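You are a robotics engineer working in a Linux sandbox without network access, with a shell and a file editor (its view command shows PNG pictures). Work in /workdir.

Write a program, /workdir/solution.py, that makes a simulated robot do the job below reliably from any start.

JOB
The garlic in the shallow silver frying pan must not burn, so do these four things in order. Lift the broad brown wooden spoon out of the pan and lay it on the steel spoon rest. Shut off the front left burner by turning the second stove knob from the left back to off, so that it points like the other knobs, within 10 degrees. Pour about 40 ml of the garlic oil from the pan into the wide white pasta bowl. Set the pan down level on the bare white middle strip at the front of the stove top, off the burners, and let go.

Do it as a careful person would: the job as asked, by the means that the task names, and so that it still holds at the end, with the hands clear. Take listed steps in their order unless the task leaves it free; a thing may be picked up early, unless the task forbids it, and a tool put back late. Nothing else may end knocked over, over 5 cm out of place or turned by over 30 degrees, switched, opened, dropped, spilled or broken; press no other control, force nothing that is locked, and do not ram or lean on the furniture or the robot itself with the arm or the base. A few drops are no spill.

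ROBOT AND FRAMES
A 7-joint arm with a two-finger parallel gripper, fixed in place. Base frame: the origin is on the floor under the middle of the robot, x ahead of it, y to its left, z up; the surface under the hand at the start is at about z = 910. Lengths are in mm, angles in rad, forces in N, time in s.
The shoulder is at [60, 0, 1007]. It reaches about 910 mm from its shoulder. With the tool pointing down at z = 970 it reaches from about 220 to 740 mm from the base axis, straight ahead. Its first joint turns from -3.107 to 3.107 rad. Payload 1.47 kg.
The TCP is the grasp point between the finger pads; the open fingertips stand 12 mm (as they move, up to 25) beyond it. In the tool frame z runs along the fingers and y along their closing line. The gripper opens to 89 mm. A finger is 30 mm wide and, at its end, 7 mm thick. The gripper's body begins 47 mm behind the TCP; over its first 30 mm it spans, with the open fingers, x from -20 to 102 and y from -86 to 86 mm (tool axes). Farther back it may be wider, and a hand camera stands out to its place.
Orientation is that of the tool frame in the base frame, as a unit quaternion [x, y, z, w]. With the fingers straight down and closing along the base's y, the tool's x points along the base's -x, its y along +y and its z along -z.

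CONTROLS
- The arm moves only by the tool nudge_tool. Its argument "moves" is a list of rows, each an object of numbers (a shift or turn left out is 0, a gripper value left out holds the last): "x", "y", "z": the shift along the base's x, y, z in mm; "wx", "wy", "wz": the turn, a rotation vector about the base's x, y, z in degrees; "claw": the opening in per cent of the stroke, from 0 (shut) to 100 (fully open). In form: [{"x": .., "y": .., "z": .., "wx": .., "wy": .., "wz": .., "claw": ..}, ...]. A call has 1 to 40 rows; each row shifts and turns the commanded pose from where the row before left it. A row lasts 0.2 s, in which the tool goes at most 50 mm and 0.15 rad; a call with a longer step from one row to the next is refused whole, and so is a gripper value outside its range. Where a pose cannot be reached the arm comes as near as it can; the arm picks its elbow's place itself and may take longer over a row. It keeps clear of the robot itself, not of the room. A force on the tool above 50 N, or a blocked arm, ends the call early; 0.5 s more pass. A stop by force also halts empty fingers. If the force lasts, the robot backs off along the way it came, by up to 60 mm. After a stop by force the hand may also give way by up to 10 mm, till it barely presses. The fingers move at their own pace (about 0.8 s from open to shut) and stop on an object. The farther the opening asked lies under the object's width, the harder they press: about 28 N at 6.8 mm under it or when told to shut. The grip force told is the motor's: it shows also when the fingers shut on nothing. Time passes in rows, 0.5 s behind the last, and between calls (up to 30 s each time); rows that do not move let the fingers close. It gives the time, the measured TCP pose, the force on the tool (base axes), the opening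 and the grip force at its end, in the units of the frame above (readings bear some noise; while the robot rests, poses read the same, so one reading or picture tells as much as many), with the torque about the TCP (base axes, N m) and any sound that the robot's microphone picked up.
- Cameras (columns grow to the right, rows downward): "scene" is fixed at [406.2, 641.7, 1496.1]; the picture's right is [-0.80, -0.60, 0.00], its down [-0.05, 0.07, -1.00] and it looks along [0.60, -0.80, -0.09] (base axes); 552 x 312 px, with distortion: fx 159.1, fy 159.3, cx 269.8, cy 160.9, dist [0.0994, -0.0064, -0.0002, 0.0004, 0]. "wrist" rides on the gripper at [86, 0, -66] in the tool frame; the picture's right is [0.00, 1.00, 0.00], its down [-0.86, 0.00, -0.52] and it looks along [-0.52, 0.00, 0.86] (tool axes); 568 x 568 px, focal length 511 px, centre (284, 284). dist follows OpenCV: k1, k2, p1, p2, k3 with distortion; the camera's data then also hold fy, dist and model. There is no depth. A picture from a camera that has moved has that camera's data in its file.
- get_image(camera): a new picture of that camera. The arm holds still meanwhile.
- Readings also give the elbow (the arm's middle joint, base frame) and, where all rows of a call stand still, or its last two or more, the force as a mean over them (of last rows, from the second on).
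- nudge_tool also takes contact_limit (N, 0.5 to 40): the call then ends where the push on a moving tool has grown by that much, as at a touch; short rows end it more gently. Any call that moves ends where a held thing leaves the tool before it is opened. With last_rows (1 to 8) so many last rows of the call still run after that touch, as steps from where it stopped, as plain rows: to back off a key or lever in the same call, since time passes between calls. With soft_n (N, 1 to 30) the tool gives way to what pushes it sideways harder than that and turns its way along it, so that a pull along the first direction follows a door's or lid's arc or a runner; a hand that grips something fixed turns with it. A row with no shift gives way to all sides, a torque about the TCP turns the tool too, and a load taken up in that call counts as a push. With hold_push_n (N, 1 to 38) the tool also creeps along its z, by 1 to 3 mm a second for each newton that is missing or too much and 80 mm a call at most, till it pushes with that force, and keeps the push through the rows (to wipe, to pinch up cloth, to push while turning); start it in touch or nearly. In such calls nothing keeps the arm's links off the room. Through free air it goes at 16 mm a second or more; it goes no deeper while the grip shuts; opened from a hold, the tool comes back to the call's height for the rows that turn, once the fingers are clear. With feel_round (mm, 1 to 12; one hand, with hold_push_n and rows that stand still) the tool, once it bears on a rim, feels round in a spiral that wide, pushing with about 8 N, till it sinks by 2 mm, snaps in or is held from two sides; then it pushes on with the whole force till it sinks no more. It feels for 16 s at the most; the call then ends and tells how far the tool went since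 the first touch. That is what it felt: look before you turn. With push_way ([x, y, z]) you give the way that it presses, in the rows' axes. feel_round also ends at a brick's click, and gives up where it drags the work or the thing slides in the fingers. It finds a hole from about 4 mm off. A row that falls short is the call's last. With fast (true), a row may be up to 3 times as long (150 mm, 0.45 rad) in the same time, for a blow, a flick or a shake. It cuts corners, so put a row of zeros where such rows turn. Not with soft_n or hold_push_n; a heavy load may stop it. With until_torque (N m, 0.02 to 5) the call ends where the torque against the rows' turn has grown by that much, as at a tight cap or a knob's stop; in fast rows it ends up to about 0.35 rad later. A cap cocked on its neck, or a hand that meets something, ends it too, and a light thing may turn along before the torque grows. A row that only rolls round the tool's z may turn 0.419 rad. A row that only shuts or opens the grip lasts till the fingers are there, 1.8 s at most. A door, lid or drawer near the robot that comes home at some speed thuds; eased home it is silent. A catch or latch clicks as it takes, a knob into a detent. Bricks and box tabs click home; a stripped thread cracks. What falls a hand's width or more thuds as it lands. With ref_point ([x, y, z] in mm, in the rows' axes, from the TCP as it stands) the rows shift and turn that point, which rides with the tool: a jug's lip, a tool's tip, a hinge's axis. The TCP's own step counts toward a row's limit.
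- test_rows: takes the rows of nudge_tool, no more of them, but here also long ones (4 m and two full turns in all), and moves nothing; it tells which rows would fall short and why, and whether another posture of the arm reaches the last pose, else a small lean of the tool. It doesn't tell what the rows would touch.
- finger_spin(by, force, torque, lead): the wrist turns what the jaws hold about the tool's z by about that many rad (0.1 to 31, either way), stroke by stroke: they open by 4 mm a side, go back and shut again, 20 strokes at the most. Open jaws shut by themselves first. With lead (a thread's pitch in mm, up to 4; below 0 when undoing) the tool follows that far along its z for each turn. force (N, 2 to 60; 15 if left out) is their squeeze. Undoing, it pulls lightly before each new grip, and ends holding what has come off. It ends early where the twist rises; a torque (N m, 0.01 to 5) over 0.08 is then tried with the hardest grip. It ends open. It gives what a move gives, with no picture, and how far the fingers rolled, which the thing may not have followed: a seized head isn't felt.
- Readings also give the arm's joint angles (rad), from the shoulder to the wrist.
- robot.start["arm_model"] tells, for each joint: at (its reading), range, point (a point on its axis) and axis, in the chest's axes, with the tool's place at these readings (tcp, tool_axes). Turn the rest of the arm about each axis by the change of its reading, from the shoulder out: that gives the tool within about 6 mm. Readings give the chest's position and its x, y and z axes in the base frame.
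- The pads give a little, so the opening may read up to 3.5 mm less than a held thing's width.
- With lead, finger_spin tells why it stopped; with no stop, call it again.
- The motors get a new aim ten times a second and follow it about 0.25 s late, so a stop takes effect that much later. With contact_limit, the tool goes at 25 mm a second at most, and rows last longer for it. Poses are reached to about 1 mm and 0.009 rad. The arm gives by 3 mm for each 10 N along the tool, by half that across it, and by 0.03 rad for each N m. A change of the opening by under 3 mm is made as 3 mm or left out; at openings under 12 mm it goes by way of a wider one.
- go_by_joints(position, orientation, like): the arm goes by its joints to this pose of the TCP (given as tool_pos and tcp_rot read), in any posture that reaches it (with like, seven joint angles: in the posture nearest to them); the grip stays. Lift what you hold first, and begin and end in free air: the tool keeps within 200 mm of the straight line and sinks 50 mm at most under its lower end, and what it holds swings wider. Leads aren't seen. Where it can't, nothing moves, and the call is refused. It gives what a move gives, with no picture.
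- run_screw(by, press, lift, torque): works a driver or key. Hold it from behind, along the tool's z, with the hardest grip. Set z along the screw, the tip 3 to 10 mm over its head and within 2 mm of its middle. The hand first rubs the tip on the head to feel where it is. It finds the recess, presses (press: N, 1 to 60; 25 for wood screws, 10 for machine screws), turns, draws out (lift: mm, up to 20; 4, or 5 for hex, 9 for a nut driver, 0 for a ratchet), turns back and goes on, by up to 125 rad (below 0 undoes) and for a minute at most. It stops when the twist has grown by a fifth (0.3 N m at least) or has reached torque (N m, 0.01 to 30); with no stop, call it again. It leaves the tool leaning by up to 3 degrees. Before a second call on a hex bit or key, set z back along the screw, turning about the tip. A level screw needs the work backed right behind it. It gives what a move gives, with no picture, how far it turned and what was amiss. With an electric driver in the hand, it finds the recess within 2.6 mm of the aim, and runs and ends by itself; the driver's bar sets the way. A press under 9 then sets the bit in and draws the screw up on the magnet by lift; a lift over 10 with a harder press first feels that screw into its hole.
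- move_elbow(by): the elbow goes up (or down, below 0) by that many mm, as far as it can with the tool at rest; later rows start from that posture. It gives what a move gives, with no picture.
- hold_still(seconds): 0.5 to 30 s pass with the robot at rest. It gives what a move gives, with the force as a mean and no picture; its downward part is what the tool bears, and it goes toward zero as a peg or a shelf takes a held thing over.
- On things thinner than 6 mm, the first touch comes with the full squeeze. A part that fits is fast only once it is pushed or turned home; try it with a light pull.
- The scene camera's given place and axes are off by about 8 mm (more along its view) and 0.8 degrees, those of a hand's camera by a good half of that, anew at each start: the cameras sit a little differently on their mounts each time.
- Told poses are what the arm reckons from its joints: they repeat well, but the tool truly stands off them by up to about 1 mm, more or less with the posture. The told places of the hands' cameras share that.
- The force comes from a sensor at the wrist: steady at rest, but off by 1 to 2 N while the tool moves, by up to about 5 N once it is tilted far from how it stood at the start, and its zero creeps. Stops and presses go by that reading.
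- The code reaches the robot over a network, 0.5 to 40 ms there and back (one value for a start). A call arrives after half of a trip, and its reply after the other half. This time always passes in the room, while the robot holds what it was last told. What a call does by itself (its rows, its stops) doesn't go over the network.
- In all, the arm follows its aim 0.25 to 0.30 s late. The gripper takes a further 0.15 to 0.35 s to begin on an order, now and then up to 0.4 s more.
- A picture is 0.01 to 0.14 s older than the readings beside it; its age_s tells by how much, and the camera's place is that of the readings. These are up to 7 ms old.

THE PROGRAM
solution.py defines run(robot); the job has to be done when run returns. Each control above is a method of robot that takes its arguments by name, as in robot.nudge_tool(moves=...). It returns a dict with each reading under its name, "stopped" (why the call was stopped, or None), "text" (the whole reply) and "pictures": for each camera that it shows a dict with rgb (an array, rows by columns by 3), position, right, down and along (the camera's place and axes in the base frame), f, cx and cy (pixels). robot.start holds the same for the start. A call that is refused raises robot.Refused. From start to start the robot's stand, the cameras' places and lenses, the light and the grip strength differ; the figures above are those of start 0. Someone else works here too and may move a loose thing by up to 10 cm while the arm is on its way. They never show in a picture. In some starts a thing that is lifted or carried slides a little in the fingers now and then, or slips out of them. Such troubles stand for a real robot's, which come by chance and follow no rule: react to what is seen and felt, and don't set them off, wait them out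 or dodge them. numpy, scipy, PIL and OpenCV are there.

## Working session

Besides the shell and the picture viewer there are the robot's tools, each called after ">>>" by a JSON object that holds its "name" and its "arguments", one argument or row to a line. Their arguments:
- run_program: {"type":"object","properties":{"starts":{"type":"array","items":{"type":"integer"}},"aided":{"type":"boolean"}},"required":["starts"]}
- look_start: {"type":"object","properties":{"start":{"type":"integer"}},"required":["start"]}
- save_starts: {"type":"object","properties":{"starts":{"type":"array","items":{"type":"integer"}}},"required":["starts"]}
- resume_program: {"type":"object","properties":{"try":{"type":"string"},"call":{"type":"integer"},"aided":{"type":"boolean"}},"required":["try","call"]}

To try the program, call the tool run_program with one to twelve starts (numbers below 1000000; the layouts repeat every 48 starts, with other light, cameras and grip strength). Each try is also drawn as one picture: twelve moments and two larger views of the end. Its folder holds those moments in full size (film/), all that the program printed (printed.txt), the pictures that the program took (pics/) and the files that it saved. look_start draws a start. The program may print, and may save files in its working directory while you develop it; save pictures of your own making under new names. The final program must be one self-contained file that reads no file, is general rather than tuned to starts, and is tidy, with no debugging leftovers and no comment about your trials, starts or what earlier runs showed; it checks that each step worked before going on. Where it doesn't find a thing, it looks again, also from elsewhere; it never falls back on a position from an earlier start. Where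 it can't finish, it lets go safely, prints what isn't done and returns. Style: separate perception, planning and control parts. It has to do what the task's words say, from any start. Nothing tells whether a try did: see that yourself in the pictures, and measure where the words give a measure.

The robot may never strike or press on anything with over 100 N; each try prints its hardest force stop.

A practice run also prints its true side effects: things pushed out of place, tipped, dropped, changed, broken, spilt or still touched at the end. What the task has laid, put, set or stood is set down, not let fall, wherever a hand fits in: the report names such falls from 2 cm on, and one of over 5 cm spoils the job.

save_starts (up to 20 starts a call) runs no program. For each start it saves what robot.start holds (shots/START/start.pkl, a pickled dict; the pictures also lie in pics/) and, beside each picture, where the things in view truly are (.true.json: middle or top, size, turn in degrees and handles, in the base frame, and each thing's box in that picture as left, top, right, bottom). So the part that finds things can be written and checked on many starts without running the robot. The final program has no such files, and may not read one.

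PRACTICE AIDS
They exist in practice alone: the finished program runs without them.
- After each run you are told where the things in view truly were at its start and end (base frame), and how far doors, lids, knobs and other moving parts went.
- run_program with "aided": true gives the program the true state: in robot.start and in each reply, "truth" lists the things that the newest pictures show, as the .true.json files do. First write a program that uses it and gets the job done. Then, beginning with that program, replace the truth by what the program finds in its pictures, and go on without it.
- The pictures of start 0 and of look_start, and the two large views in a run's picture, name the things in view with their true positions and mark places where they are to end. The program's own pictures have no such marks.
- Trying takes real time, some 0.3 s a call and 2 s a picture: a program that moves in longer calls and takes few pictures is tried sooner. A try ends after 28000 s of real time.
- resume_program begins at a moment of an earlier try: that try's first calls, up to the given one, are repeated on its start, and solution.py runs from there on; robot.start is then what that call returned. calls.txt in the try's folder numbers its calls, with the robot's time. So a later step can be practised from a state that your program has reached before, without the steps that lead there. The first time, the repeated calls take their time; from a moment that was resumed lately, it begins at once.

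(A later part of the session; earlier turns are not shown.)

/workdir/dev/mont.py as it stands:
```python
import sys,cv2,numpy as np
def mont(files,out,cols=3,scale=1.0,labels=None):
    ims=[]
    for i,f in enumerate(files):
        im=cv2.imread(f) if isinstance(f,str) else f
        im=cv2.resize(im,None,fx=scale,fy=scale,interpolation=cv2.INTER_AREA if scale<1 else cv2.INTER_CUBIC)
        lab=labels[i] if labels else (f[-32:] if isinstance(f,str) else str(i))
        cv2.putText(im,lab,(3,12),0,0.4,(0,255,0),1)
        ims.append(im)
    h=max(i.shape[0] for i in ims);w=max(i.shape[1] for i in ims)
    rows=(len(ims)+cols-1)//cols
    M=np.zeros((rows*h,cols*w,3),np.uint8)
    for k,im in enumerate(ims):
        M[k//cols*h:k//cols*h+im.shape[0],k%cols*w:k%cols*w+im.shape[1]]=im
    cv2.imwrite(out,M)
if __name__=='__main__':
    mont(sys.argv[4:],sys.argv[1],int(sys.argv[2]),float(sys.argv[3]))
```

>>> {"name": "run_program", "arguments": {
  "starts": [140,141,142,143,144,145,146,147,148,149]
}}

```text
start 140: the program ran to its end; ended at 194 s after 128 calls; force stops 0; side effects: none; picture: runs/071_start140/film.png
truly, at the start (base frame, mm): wooden spoon middle [419.0, -502.0, 985.0], turned 147.0 degrees; spoon rest middle [302.0, -761.0, 930.0], turned -91.0 degrees; front left burner knob middle [535.0, -353.0, 838.0], turned to 90.0 degrees (shut 0.0, open 165.0); frying pan middle [458.0, -479.0, 978.0], turned 152.0 degrees; pasta bowl middle [112.0, -519.0, 956.0], turned 180.0 degrees; stove middle strip top [331.0, -485.0, 914.0], turned 180.0 degrees; oven knob middle [333.0, -353.0, 838.0], turned to 0.0 degrees (shut 0.0, open 265.0)
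truly, at the end (base frame, mm): wooden spoon middle [291.0, -752.0, 944.0], turned 94.0 degrees; spoon rest middle [302.0, -761.0, 930.0], turned -91.0 degrees; front left burner knob middle [535.0, -353.0, 838.0], turned to -0.0 degrees (shut 0.0, open 165.0); frying pan middle [281.0, -376.0, 958.0], turned 122.0 degrees; pasta bowl middle [112.0, -519.0, 956.0], turned 180.0 degrees; stove middle strip top [331.0, -485.0, 914.0], turned 180.0 degrees; oven knob middle [333.0, -353.0, 838.0], turned to 0.0 degrees (shut 0.0, open 265.0)
truly, parts that move: front left burner knob turns from 0 (shut) to 165 (open) degrees: 90 at the start, -0 to 91.5 on the way, -0 at the end; oven knob turns from 0 (shut) to 265 (open) degrees: 0 at the start, 0 to 0 on the way, 0 at the end; hood light knob turns from 0 (shut) to 90 (open) degrees: 90 at the start, 90 to 90 on the way, 90 at the end; back left burner knob turns from 0 (shut) to 165 (open) degrees: 0 at the start, 0 to 0 on the way, 0 at the end; front right burner knob turns from 0 (shut) to 165 (open) degrees: 0 at the start, 0 to 0 on the way, 0 at the end; back right burner knob turns from 0 (shut) to 165 (open) degrees: 0 at the start, 0 to 0 on the way, 0 at the end; oven door turns from 0 (shut) to 88 (open) degrees: -0 at the start, -0 to -0 on the way, -0 at the end
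Done: the spoon lies on its rest
Done: the knob points 2 degrees from off
Done: the bowl holds about 38 ml
Done: the pan stands on the strip

start 141: the program ran to its end; ended at 221 s after 148 calls; force stops 0; side effects: none; picture: runs/071_start141/film.png
truly, at the start (base frame, mm): wooden spoon middle [419.0, -502.0, 985.0], turned 147.0 degrees; spoon rest middle [302.0, -761.0, 930.0], turned -91.0 degrees; front left burner knob middle [535.0, -353.0, 838.0], turned to 90.0 degrees (shut 0.0, open 165.0); frying pan middle [458.0, -479.0, 978.0], turned 152.0 degrees; pasta bowl middle [112.0, -519.0, 956.0], turned 180.0 degrees; stove middle strip top [331.0, -485.0, 914.0], turned 180.0 degrees; oven knob middle [333.0, -353.0, 838.0], turned to 0.0 degrees (shut 0.0, open 265.0); front right burner knob middle [131.0, -353.0, 838.0], turned to 0.0 degrees (shut 0.0, open 165.0); burner grate middle [112.0, -523.0, 922.0], turned 180.0 degrees; back right burner knob middle [31.0, -353.0, 838.0], turned to 0.0 degrees (shut 0.0, open 165.0)
truly, at the end (base frame, mm): wooden spoon middle [291.0, -754.0, 944.0], turned 94.0 degrees; spoon rest middle [302.0, -761.0, 930.0], turned -91.0 degrees; front left burner knob middle [535.0, -353.0, 838.0], turned to -0.0 degrees (shut 0.0, open 165.0); frying pan middle [281.0, -383.0, 958.0], turned 119.0 degrees; pasta bowl middle [112.0, -519.0, 956.0], turned 180.0 degrees; stove middle strip top [331.0, -485.0, 914.0], turned 180.0 degrees; oven knob middle [333.0, -353.0, 838.0], turned to 0.0 degrees (shut 0.0, open 265.0)
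truly, parts that move: front left burner knob turns from 0 (shut) to 165 (open) degrees: 90 at the start, -0 to 90 on the way, -0 at the end; oven knob turns from 0 (shut) to 265 (open) degrees: 0 at the start, 0 to 0 on the way, 0 at the end; front right burner knob turns from 0 (shut) to 165 (open) degrees: 0 at the start, 0 to 0 on the way, 0 at the end; back right burner knob turns from 0 (shut) to 165 (open) degrees: 0 at the start, 0 to 0 on the way, 0 at the end; back left burner knob turns from 0 (shut) to 165 (open) degrees: 0 at the start, 0 to 0 on the way, 0 at the end; oven door turns from 0 (shut) to 88 (open) degrees: -0 at the start, -0 to -0 on the way, -0 at the end
Done: the spoon lies on its rest
Done: the knob points -2 degrees from off
Done: the bowl holds about 36 ml
Done: the pan stands on the strip

start 142: the program ran to its end; ended at 192 s after 128 calls; force stops 0; side effects: none; picture: runs/071_start142/film.png
truly, at the start (base frame, mm): wooden spoon middle [419.0, -502.0, 985.0], turned 147.0 degrees; spoon rest middle [302.0, -761.0, 930.0], turned -91.0 degrees; front left burner knob middle [535.0, -353.0, 838.0], turned to 90.0 degrees (shut 0.0, open 165.0); frying pan middle [458.0, -479.0, 978.0], turned 152.0 degrees; pasta bowl middle [112.0, -519.0, 956.0], turned 180.0 degrees; stove middle strip top [331.0, -485.0, 914.0], turned 180.0 degrees; burner grate middle [112.0, -523.0, 922.0], turned 180.0 degrees; oven knob middle [333.0, -353.0, 838.0], turned to 0.0 degrees (shut 0.0, open 265.0); front right burner knob middle [131.0, -353.0, 838.0], turned to 0.0 degrees (shut 0.0, open 165.0)
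truly, at the end (base frame, mm): wooden spoon middle [290.0, -755.0, 944.0], turned 95.0 degrees; spoon rest middle [302.0, -761.0, 930.0], turned -91.0 degrees; front left burner knob middle [535.0, -353.0, 838.0], turned to -0.0 degrees (shut 0.0, open 165.0); frying pan middle [280.0, -378.0, 958.0], turned 121.0 degrees; pasta bowl middle [112.0, -519.0, 956.0], turned 180.0 degrees; stove middle strip top [331.0, -485.0, 914.0], turned 180.0 degrees; oven knob middle [333.0, -353.0, 838.0], turned to 0.0 degrees (shut 0.0, open 265.0)
truly, parts that move: front left burner knob turns from 0 (shut) to 165 (open) degrees: 90 at the start, -0 to 90 on the way, -0 at the end; oven knob turns from 0 (shut) to 265 (open) degrees: 0 at the start, 0 to 0 on the way, 0 at the end; front right burner knob turns from 0 (shut) to 165 (open) degrees: 0 at the start, 0 to 0 on the way, 0 at the end; hood light knob turns from 0 (shut) to 90 (open) degrees: 90 at the start, 90 to 90 on the way, 90 at the end; back left burner knob turns from 0 (shut) to 165 (open) degrees: 0 at the start, 0 to 0 on the way, 0 at the end; back right burner knob turns from 0 (shut) to 165 (open) degrees: 0 at the start, 0 to 0 on the way, 0 at the end; oven door turns from 0 (shut) to 88 (open) degrees: -0 at the start, -0 to -0 on the way, -0 at the end
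Done: the spoon lies on its rest
Done: the knob points 1 degrees from off
Done: the bowl holds about 39 ml
Done: the pan stands on the strip

start 143: the program ran to its end; ended at 196 s after 129 calls; force stops 0; side effects: none; picture: runs/071_start143/film.png
truly, at the start (base frame, mm): wooden spoon middle [419.0, -502.0, 985.0], turned 147.0 degrees; spoon rest middle [302.0, -761.0, 930.0], turned -91.0 degrees; front left burner knob middle [535.0, -353.0, 838.0], turned to 90.0 degrees (shut 0.0, open 165.0); frying pan middle [458.0, -479.0, 978.0], turned 152.0 degrees; pasta bowl middle [112.0, -519.0, 956.0], turned 180.0 degrees; stove middle strip top [331.0, -485.0, 914.0], turned 180.0 degrees; oven knob middle [333.0, -353.0, 838.0], turned to 0.0 degrees (shut 0.0, open 265.0); burner grate middle [112.0, -523.0, 922.0], turned 180.0 degrees; front right burner knob middle [131.0, -353.0, 838.0], turned to 0.0 degrees (shut 0.0, open 165.0); burner grate middle [550.0, -523.0, 922.0], turned 180.0 degrees
truly, at the end (base frame, mm): wooden spoon middle [290.0, -756.0, 944.0], turned 94.0 degrees; spoon rest middle [302.0, -761.0, 930.0], turned -91.0 degrees; front left burner knob middle [535.0, -353.0, 838.0], turned to -0.0 degrees (shut 0.0, open 165.0); frying pan middle [282.0, -378.0, 958.0], turned 118.0 degrees; pasta bowl middle [112.0, -519.0, 956.0], turned 180.0 degrees; stove middle strip top [331.0, -485.0, 914.0], turned 180.0 degrees; oven knob middle [333.0, -353.0, 838.0], turned to 0.0 degrees (shut 0.0, open 265.0)
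truly, parts that move: front left burner knob turns from 0 (shut) to 165 (open) degrees: 90 at the start, -0 to 90 on the way, -0 at the end; oven knob turns from 0 (shut) to 265 (open) degrees: 0 at the start, 0 to 0 on the way, 0 at the end; front right burner knob turns from 0 (shut) to 165 (open) degrees: 0 at the start, 0 to 0 on the way, 0 at the end; hood light knob turns from 0 (shut) to 90 (open) degrees: 90 at the start, 90 to 90 on the way, 90 at the end; back left burner knob turns from 0 (shut) to 165 (open) degrees: 0 at the start, 0 to 0 on the way, 0 at the end; back right burner knob turns from 0 (shut) to 165 (open) degrees: 0 at the start, 0 to 0 on the way, 0 at the end; oven door turns from 0 (shut) to 88 (open) degrees: -0 at the start, -0 to -0 on the way, -0 at the end
Done: the spoon lies on its rest
Done: the knob points -1 degrees from off
Done: the bowl holds about 40 ml
Done: the pan stands on the strip

start 144: the program ran to its end; ended at 198 s after 129 calls; force stops 0; side effects: none; picture: runs/071_start144/film.png
truly, at the start (base frame, mm): wooden spoon middle [369.0, -452.0, 985.0], turned 147.0 degrees; spoon rest middle [252.0, -711.0, 930.0], turned -91.0 degrees; front left burner knob middle [485.0, -303.0, 838.0], turned to 90.0 degrees (shut 0.0, open 165.0); frying pan middle [408.0, -429.0, 978.0], turned 152.0 degrees; pasta bowl middle [62.0, -469.0, 956.0], turned 180.0 degrees; stove middle strip top [281.0, -435.0, 914.0], turned 180.0 degrees; burner grate middle [62.0, -472.0, 922.0], turned 180.0 degrees; stock pot lid middle [62.0, -699.0, 1094.0], turned -90.0 degrees; front right burner knob middle [81.0, -303.0, 838.0], turned to 0.0 degrees (shut 0.0, open 165.0); stock pot middle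 [62.0, -699.0, 1003.0], turned -90.0 degrees; burner grate middle [62.0, -696.0, 922.0], turned 0.0 degrees
truly, at the end (base frame, mm): wooden spoon middle [238.0, -705.0, 944.0], turned 94.0 degrees; spoon rest middle [252.0, -711.0, 930.0], turned -91.0 degrees; front left burner knob middle [485.0, -303.0, 838.0], turned to -0.0 degrees (shut 0.0, open 165.0); frying pan middle [231.0, -324.0, 958.0], turned 122.0 degrees; pasta bowl middle [62.0, -469.0, 956.0], turned 180.0 degrees; stove middle strip top [281.0, -435.0, 914.0], turned 180.0 degrees; oven knob middle [283.0, -303.0, 838.0], turned to 0.0 degrees (shut 0.0, open 265.0)
truly, parts that move: front left burner knob turns from 0 (shut) to 165 (open) degrees: 90 at the start, -0 to 91.9 on the way, -0 at the end; front right burner knob turns from 0 (shut) to 165 (open) degrees: 0 at the start, 0 to 0 on the way, 0 at the end; oven knob turns from 0 (shut) to 265 (open) degrees: 0 at the start, 0 to 0 on the way, 0 at the end; back left burner knob turns from 0 (shut) to 165 (open) degrees: 0 at the start, 0 to 0 on the way, 0 at the end; oven door turns from 0 (shut) to 88 (open) degrees: -0 at the start, -0 to -0 on the way, -0 at the end; back right burner knob turns from 0 (shut) to 165 (open) degrees: 0 at the start, 0 to 0 on the way, 0 at the end
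Done: the spoon lies on its rest
Done: the knob points 2 degrees from off
Done: the bowl holds about 46 ml
Done: the pan stands on the strip

start 145: the program ran to its end; ended at 265 s after 174 calls; force stops 0; side effects: none; picture: runs/071_start145/film.png
truly, at the start (base frame, mm): wooden spoon middle [369.0, -552.0, 985.0], turned 147.0 degrees; spoon rest middle [252.0, -811.0, 930.0], turned -91.0 degrees; front left burner knob middle [485.0, -403.0, 838.0], turned to 90.0 degrees (shut 0.0, open 165.0); frying pan middle [408.0, -529.0, 978.0], turned 152.0 degrees; pasta bowl middle [62.0, -569.0, 956.0], turned 180.0 degrees; stove middle strip top [281.0, -535.0, 914.0], turned 180.0 degrees
truly, at the end (base frame, mm): wooden spoon middle [238.0, -806.0, 944.0], turned 94.0 degrees; spoon rest middle [252.0, -811.0, 930.0], turned -91.0 degrees; front left burner knob middle [485.0, -403.0, 838.0], turned to -0.0 degrees (shut 0.0, open 165.0); frying pan middle [229.0, -427.0, 958.0], turned 119.0 degrees; pasta bowl middle [62.0, -569.0, 956.0], turned 180.0 degrees; stove middle strip top [281.0, -535.0, 914.0], turned 180.0 degrees; oven knob middle [283.0, -403.0, 838.0], turned to 0.0 degrees (shut 0.0, open 265.0)
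truly, parts that move: front left burner knob turns from 0 (shut) to 165 (open) degrees: 90 at the start, -0 to 92.1 on the way, -0 at the end; hood light knob turns from 0 (shut) to 90 (open) degrees: 90 at the start, 90 to 90 on the way, 90 at the end; oven knob turns from 0 (shut) to 265 (open) degrees: 0 at the start, 0 to 0 on the way, 0 at the end; back left burner knob turns from 0 (shut) to 165 (open) degrees: 0 at the start, 0 to 0 on the way, 0 at the end; front right burner knob turns from 0 (shut) to 165 (open) degrees: 0 at the start, 0 to 0 on the way, 0 at the end; back right burner knob turns from 0 (shut) to 165 (open) degrees: 0 at the start, 0 to 0 on the way, 0 at the end; oven door turns from 0 (shut) to 88 (open) degrees: -0 at the start, -0 to -0 on the way, -0 at the end
Trouble: the fingers missed the spoon
Done: the spoon lies on its rest
Done: the knob points -2 degrees from off
Done: the bowl holds about 41 ml
Done: the pan stands on the strip

start 146: the program ran to its end; ended at 191 s after 128 calls; force stops 0; side effects: none; picture: runs/071_start146/film.png
truly, at the start (base frame, mm): wooden spoon middle [419.0, -452.0, 985.0], turned 147.0 degrees; spoon rest middle [302.0, -711.0, 930.0], turned -91.0 degrees; front left burner knob middle [535.0, -303.0, 838.0], turned to 90.0 degrees (shut 0.0, open 165.0); frying pan middle [458.0, -429.0, 978.0], turned 152.0 degrees; pasta bowl middle [112.0, -469.0, 956.0], turned 180.0 degrees; stove middle strip top [331.0, -435.0, 914.0], turned 180.0 degrees; oven knob middle [333.0, -303.0, 838.0], turned to 0.0 degrees (shut 0.0, open 265.0)
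truly, at the end (base frame, mm): wooden spoon middle [290.0, -705.0, 944.0], turned 94.0 degrees; spoon rest middle [302.0, -711.0, 930.0], turned -91.0 degrees; front left burner knob middle [535.0, -303.0, 838.0], turned to -0.0 degrees (shut 0.0, open 165.0); frying pan middle [279.0, -330.0, 958.0], turned 121.0 degrees; pasta bowl middle [112.0, -469.0, 956.0], turned 180.0 degrees; stove middle strip top [331.0, -435.0, 914.0], turned 180.0 degrees; oven knob middle [333.0, -303.0, 838.0], turned to 0.0 degrees (shut 0.0, open 265.0)
truly, parts that move: front left burner knob turns from 0 (shut) to 165 (open) degrees: 90 at the start, -0 to 90.1 on the way, -0 at the end; oven knob turns from 0 (shut) to 265 (open) degrees: 0 at the start, 0 to 0 on the way, 0 at the end; back left burner knob turns from 0 (shut) to 165 (open) degrees: 0 at the start, 0 to 0 on the way, 0 at the end; front right burner knob turns from 0 (shut) to 165 (open) degrees: 0 at the start, 0 to 0 on the way, 0 at the end; oven door turns from 0 (shut) to 88 (open) degrees: -0 at the start, -0 to -0 on the way, -0 at the end; back right burner knob turns from 0 (shut) to 165 (open) degrees: 0 at the start, 0 to 0 on the way, 0 at the end
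Done: the spoon lies on its rest
Done: the knob points 1 degrees from off
Done: the bowl holds about 40 ml
Done: the pan stands on the strip

start 147: the program ran to its end; ended at 195 s after 129 calls; force stops 0; side effects: none; picture: runs/071_start147/film.png
truly, at the start (base frame, mm): wooden spoon middle [469.0, -502.0, 985.0], turned 147.0 degrees; spoon rest middle [352.0, -761.0, 930.0], turned -91.0 degrees; front left burner knob middle [585.0, -353.0, 838.0], turned to 90.0 degrees (shut 0.0, open 165.0); frying pan middle [508.0, -479.0, 978.0], turned 152.0 degrees; pasta bowl middle [162.0, -519.0, 956.0], turned 180.0 degrees; stove middle strip top [381.0, -485.0, 914.0], turned 180.0 degrees; burner grate middle [162.0, -523.0, 922.0], turned 180.0 degrees; front right burner knob middle [181.0, -353.0, 838.0], turned to 0.0 degrees (shut 0.0, open 165.0); back right burner knob middle [81.0, -353.0, 838.0], turned to 0.0 degrees (shut 0.0, open 165.0); oven knob middle [383.0, -353.0, 838.0], turned to 0.0 degrees (shut 0.0, open 265.0)
truly, at the end (base frame, mm): wooden spoon middle [341.0, -752.0, 944.0], turned 94.0 degrees; spoon rest middle [352.0, -761.0, 930.0], turned -91.0 degrees; front left burner knob middle [585.0, -353.0, 838.0], turned to -0.0 degrees (shut 0.0, open 165.0); frying pan middle [331.0, -376.0, 958.0], turned 122.0 degrees; pasta bowl middle [162.0, -519.0, 956.0], turned 180.0 degrees; stove middle strip top [381.0, -485.0, 914.0], turned 180.0 degrees; oven knob middle [383.0, -353.0, 838.0], turned to 0.0 degrees (shut 0.0, open 265.0)
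truly, parts that move: front left burner knob turns from 0 (shut) to 165 (open) degrees: 90 at the start, -0 to 90.6 on the way, -0 at the end; front right burner knob turns from 0 (shut) to 165 (open) degrees: 0 at the start, 0 to 0 on the way, 0 at the end; back right burner knob turns from 0 (shut) to 165 (open) degrees: 0 at the start, 0 to 0 on the way, 0 at the end; oven knob turns from 0 (shut) to 265 (open) degrees: 0 at the start, 0 to 0 on the way, 0 at the end; back left burner knob turns from 0 (shut) to 165 (open) degrees: 0 at the start, 0 to 0 on the way, 0 at the end; oven door turns from 0 (shut) to 88 (open) degrees: -0 at the start, -0 to -0 on the way, -0 at the end
Done: the spoon lies on its rest
Done: the knob points 1 degrees from off
Done: the bowl holds about 43 ml
Done: the pan stands on the strip

start 148: the program ran to its end; ended at 221 s after 147 calls; force stops 0; side effects: none; picture: runs/071_start148/film.png
truly, at the start (base frame, mm): wooden spoon middle [419.0, -502.0, 985.0], turned 147.0 degrees; spoon rest middle [302.0, -761.0, 930.0], turned -91.0 degrees; front left burner knob middle [535.0, -353.0, 838.0], turned to 90.0 degrees (shut 0.0, open 165.0); frying pan middle [458.0, -479.0, 978.0], turned 152.0 degrees; pasta bowl middle [112.0, -519.0, 956.0], turned 180.0 degrees; stove middle strip top [331.0, -485.0, 914.0], turned 180.0 degrees
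truly, at the end (base frame, mm): wooden spoon middle [288.0, -755.0, 944.0], turned 93.0 degrees; spoon rest middle [302.0, -761.0, 930.0], turned -91.0 degrees; front left burner knob middle [535.0, -353.0, 838.0], turned to -0.0 degrees (shut 0.0, open 165.0); frying pan middle [281.0, -368.0, 958.0], turned 121.0 degrees; pasta bowl middle [112.0, -519.0, 956.0], turned 180.0 degrees; stove middle strip top [331.0, -485.0, 914.0], turned 180.0 degrees; oven knob middle [333.0, -353.0, 838.0], turned to 0.0 degrees (shut 0.0, open 265.0)
truly, parts that move: front left burner knob turns from 0 (shut) to 165 (open) degrees: 90 at the start, -0 to 90 on the way, -0 at the end; hood light knob turns from 0 (shut) to 90 (open) degrees: 90 at the start, 90 to 90 on the way, 90 at the end; oven knob turns from 0 (shut) to 265 (open) degrees: 0 at the start, 0 to 0 on the way, 0 at the end; back left burner knob turns from 0 (shut) to 165 (open) degrees: 0 at the start, 0 to 0 on the way, 0 at the end; front right burner knob turns from 0 (shut) to 165 (open) degrees: 0 at the start, 0 to 0 on the way, 0 at the end; back right burner knob turns from 0 (shut) to 165 (open) degrees: 0 at the start, 0 to 0 on the way, 0 at the end; oven door turns from 0 (shut) to 88 (open) degrees: -0 at the start, -0 to -0 on the way, -0 at the end
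Done: the spoon lies on its rest
Done: the knob points -4 degrees from off
Done: the bowl holds about 39 ml
Done: the pan stands on the strip

start 149: the program ran to its end; ended at 193 s after 129 calls; force stops 0; side effects: none; picture: runs/071_start149/film.png
truly, at the start (base frame, mm): wooden spoon middle [369.0, -452.0, 985.0], turned 147.0 degrees; spoon rest middle [252.0, -711.0, 930.0], turned -91.0 degrees; front left burner knob middle [485.0, -303.0, 838.0], turned to 90.0 degrees (shut 0.0, open 165.0); frying pan middle [408.0, -429.0, 978.0], turned 152.0 degrees; pasta bowl middle [62.0, -469.0, 956.0], turned 180.0 degrees; stove middle strip top [281.0, -435.0, 914.0], turned 180.0 degrees; burner grate middle [62.0, -472.0, 922.0], turned 180.0 degrees; stock pot lid middle [62.0, -699.0, 1094.0], turned -90.0 degrees; front right burner knob middle [81.0, -303.0, 838.0], turned to 0.0 degrees (shut 0.0, open 165.0); stock pot middle [62.0, -699.0, 1003.0], turned -90.0 degrees; burner grate middle [62.0, -696.0, 922.0], turned 0.0 degrees
truly, at the end (base frame, mm): wooden spoon middle [241.0, -704.0, 944.0], turned 94.0 degrees; spoon rest middle [252.0, -711.0, 930.0], turned -91.0 degrees; front left burner knob middle [485.0, -303.0, 838.0], turned to -0.0 degrees (shut 0.0, open 165.0); frying pan middle [231.0, -327.0, 958.0], turned 122.0 degrees; pasta bowl middle [62.0, -469.0, 956.0], turned -180.0 degrees; stove middle strip top [281.0, -435.0, 914.0], turned 180.0 degrees; oven knob middle [283.0, -303.0, 838.0], turned to 0.0 degrees (shut 0.0, open 265.0)
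truly, parts that move: front left burner knob turns from 0 (shut) to 165 (open) degrees: 90 at the start, -0 to 90 on the way, -0 at the end; front right burner knob turns from 0 (shut) to 165 (open) degrees: 0 at the start, 0 to 0 on the way, 0 at the end; oven knob turns from 0 (shut) to 265 (open) degrees: 0 at the start, 0 to 0 on the way, 0 at the end; back left burner knob turns from 0 (shut) to 165 (open) degrees: 0 at the start, 0 to 0 on the way, 0 at the end; oven door turns from 0 (shut) to 88 (open) degrees: -0 at the start, -0 to -0 on the way, -0 at the end; back right burner knob turns from 0 (shut) to 165 (open) degrees: 0 at the start, 0 to 0 on the way, 0 at the end
Done: the spoon lies on its rest
Done: the knob points 1 degrees from off
Done: the bowl holds about 39 ml
Done: the pan stands on the strip
```

View /workdir/runs/071_start145/film.png

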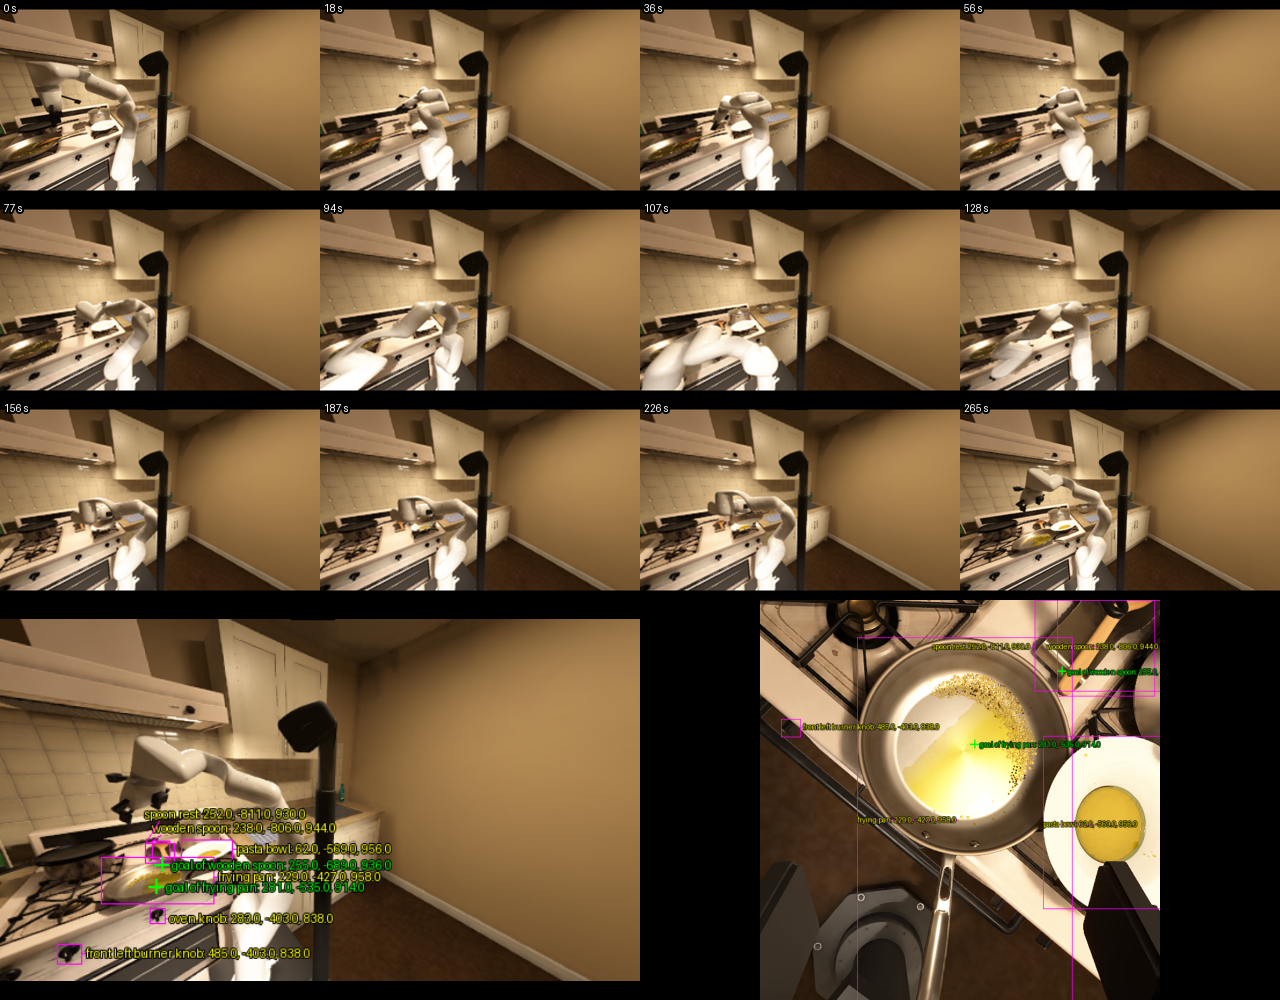

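```bash
cd /workdir/runs; ls 071_start145 071_start145/pics | head -80; cat 071_start145/calls.txt | head -70 | cut -c1-200
```

```text
071_start145:
calls.txt
film
film.png
pics
printed.txt
solution.py

071_start145/pics:
000_scene.json
000_scene.png
000_wrist.json
000_wrist.png
002_wrist.json
002_wrist.png
005_wrist.json
005_wrist.png
007_wrist.json
007_wrist.png
010_wrist.json
010_wrist.png
012_wrist.json
012_wrist.png
014_wrist.json
014_wrist.png
017_wrist.json
017_wrist.png
022_wrist.json
022_wrist.png
036_wrist.json
036_wrist.png
038_wrist.json
038_wrist.png
040_wrist.json
040_wrist.png
043_wrist.json
043_wrist.png
045_wrist.json
045_wrist.png
047_wrist.json
047_wrist.png
050_wrist.json
050_wrist.png
055_wrist.json
055_wrist.png
063_wrist.json
063_wrist.png
066_wrist.json
066_wrist.png
068_wrist.json
068_wrist.png
071_wrist.json
071_wrist.png
078_wrist.json
078_wrist.png
082_wrist.json
082_wrist.png
084_wrist.json
084_wrist.png
086_wrist.json
086_wrist.png
095_wrist.json
095_wrist.png
099_wrist.json
099_wrist.png
101_wrist.json
101_wrist.png
104_wrist.json
104_wrist.png
108_wrist.json
108_wrist.png
111_wrist.json
111_wrist.png
117_wrist.json
117_wrist.png
119_wrist.json
119_wrist.png
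122_wrist.json
122_wrist.png
124_wrist.json
1 3.8 s go_by_joints
2 3.9 s get_image
3 5.9 s go_by_joints
4 6.0 s get_image
5 9.5 s nudge_tool
6 9.6 s get_image
7 11.4 s nudge_tool
8 11.4 s get_image
9 13.8 s nudge_tool
10 13.8 s get_image
11 16.1 s nudge_tool
12 16.1 s get_image
13 18.1 s nudge_tool
14 18.1 s get_image
15 23.6 s nudge_tool
16 25.4 s go_by_joints
17 27.0 s nudge_tool
18 27.0 s get_image
19 28.6 s nudge_tool
20 30.2 s nudge_tool
21 31.8 s nudge_tool
22 33.4 s nudge_tool
23 34.8 s nudge_tool
24 36.4 s nudge_tool
25 38.2 s nudge_tool
26 40.1 s nudge_tool
27 42.3 s go_by_joints
28 43.5 s nudge_tool
29 43.6 s get_image
30 45.2 s nudge_tool
31 45.2 s get_image
32 47.2 s nudge_tool
33 47.3 s get_image
34 49.1 s nudge_tool
35 49.1 s get_image
36 51.5 s nudge_tool
37 51.6 s get_image
38 53.8 s nudge_tool
39 53.8 s get_image
40 55.8 s nudge_tool
41 55.9 s get_image
42 59.5 s nudge_tool
43 61.9 s go_by_joints
44 63.5 s nudge_tool
45 63.5 s get_image
46 65.1 s nudge_tool
47 66.7 s nudge_tool
48 68.5 s nudge_tool
49 70.1 s nudge_tool
50 71.5 s nudge_tool
51 73.5 s nudge_tool
52 73.5 s get_image
53 77.0 s nudge_tool
54 77.0 s get_image
55 80.3 s nudge_tool
56 80.3 s get_image
57 82.3 s nudge_tool
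58 82.3 s get_image
59 83.9 s nudge_tool
60 85.1 s nudge_tool
61 86.9 s nudge_tool
62 88.3 s nudge_tool
63 89.9 s nudge_tool
64 89.9 s get_image
65 92.0 s go_by_joints
66 94.2 s nudge_tool
67 94.3 s get_image
68 96.3 s nudge_tool
69 96.4 s get_image
70 98.4 s nudge_tool
```

```bash
cd /workdir/runs/071_start145; python3 - <<'E'
import cv2,numpy as np
ims=[cv2.imread(f'pics/{n}_wrist.png') for n in ('017','022','047','050','055','063')]
cv2.imwrite('/tmp/a.png',np.vstack([np.hstack(ims[:3]),np.hstack(ims[3:])]))
E
cat pics/022_wrist.json; cat pics/055_wrist.json; cat /workdir/dev/h.py
```

```text
{"position": [362.1, -538.2, 1259.8], "right": [-0.5655, -0.8247, 0.0083], "down": [-0.8237, 0.5653, 0.0448], "along": [-0.0417, 0.0185, -0.9989], "f": 510.9, "cx": 284.0, "cy": 284.0, "age_s": 0.034}{"position": [316.9, -512.9, 1235.8], "right": [-0.5383, -0.8428, -0.0013], "down": [-0.8365, 0.5345, -0.1206], "along": [0.1023, -0.0638, -0.9927], "f": 510.9, "cx": 284.0, "cy": 284.0, "age_s": 0.027}import sys,glob,pickle,time,os; sys.path.insert(0,'/workdir/dev')
from mont import mont
for f in sorted(glob.glob('/workdir/dev/src/*.py')): exec(compile(open(f).read(),f,'exec'))
np.set_printoptions(precision=1,suppress=True,linewidth=200)
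class Run:
    def __init__(s,name,recal=False):
        s.name=name; s.dir=glob.glob(f'/workdir/runs/{name}*')[0]; s.rec=pickle.load(open(s.dir+'/rec.pkl','rb')); s.v=[]
        if 'seat' in s.rec[-1] and not recal: pickle.dump(s.rec[-1]['seat'],open(s.dir+'/seat.pkl','wb'))
        if recal or not os.path.exists(s.dir+'/seat.pkl'):
            seat=camera_seat([View(r['pic'],Pose(*r['tool']),r['w'],Pose()) for r in s.rec if r['tag'][:4] in('scan','surv') or r['tag'].endswith('survey')]); pickle.dump((seat.p,seat.R),open(s.dir+'/seat.pkl','wb'))
        s.seat=Pose(*pickle.load(open(s.dir+'/seat.pkl','rb'))); known={}
        for r in s.rec:
            v=View(r['pic'],Pose(*r['tool']),r['w'],s.seat); v.tag=r['tag']; v.r=r; known.update({t['name']:t for t in r.get('truth',[])}); v.T=dict(known); s.v.append(v)
    def get(s,*tags): return [v for v in s.v if any(v.tag.startswith(t) for t in tags)]
def t_stove(v): return Pose.of(np.array(v.T['stove middle strip']['top'])+[0,128,0],90)
def t_pan(v):
    t=v.T['frying pan']; c=np.array(t['centre']); h=np.array(t['handles'][0])-c
    return Pose.of(c,t['yaw'],0 if t['tilt']==0 else np.degrees(np.arcsin(h[2]/np.linalg.norm(h)))-10.9).pinned(np.array([101.5,0,44]),c)
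def t_spoon(v):
    t=v.T['wooden spoon']; return Pose.of(t['centre'],t['yaw'],t['tilt'])@Pose((0,-4.5,0))
def t_rest(v):
    t=v.T['spoon rest']; return Pose.of(np.array(t['centre'])*[1,1,0]+Z*914+heading(t['yaw']+180)*122,t['yaw']+180)
def t_bowl(v): return Pose(np.array(v.T['pasta bowl']['centre'])*[1,1,0]+Z*934)
def overlay(v,pts,s=1,crop=None,col=(255,255,0),px=None,gain=False):
    im=v.rgb[...,::-1]
    if gain: im=(255*np.sqrt(im/255)).astype(np.uint8)
    im=cv2.resize(im,None,fx=s,fy=s,interpolation=cv2.INTER_CUBIC)
    for P,c in ([(v.project(p)[0],col) for p in pts]+list(px or [])):
        for p in (P+0.5)*s:
            if np.abs(p).max()<5000: cv2.circle(im,(int(p[0]),int(p[1])),1 if s>1 else 0,c,-1)
    if crop: im=im[crop[1]*s:crop[3]*s,crop[0]*s:crop[2]*s]
    return im
OLD=['044_start5','045_start2','045_start3','045_start7','045_start8','045_start9','045_start1']; NEW=[f'046_start{n}' for n in range(12,17)]
LAY=[(281,-435),(281,-535),(331,-435),(381,-485),(331,-485)]
def lay(name):
    n=int(name.split('start')[1]); o=np.r_[LAY[n%48%5],914.0]
    c=o+[127,6,0]; pan=Pose.of((0,0,0),152).pinned(np.array([101.5,0,0]),c).shifted(20*Z)
    return dict(stove=Pose.of(o+[0,128,0],90),pan=pan,bowl=Pose(o+[-219,-34,20]),rest=Pose.of(o+[-29,-276,0]+heading(89)*122,89))
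def reseat(V,seat):
    for v in V: v.camera=v.told@seat
```

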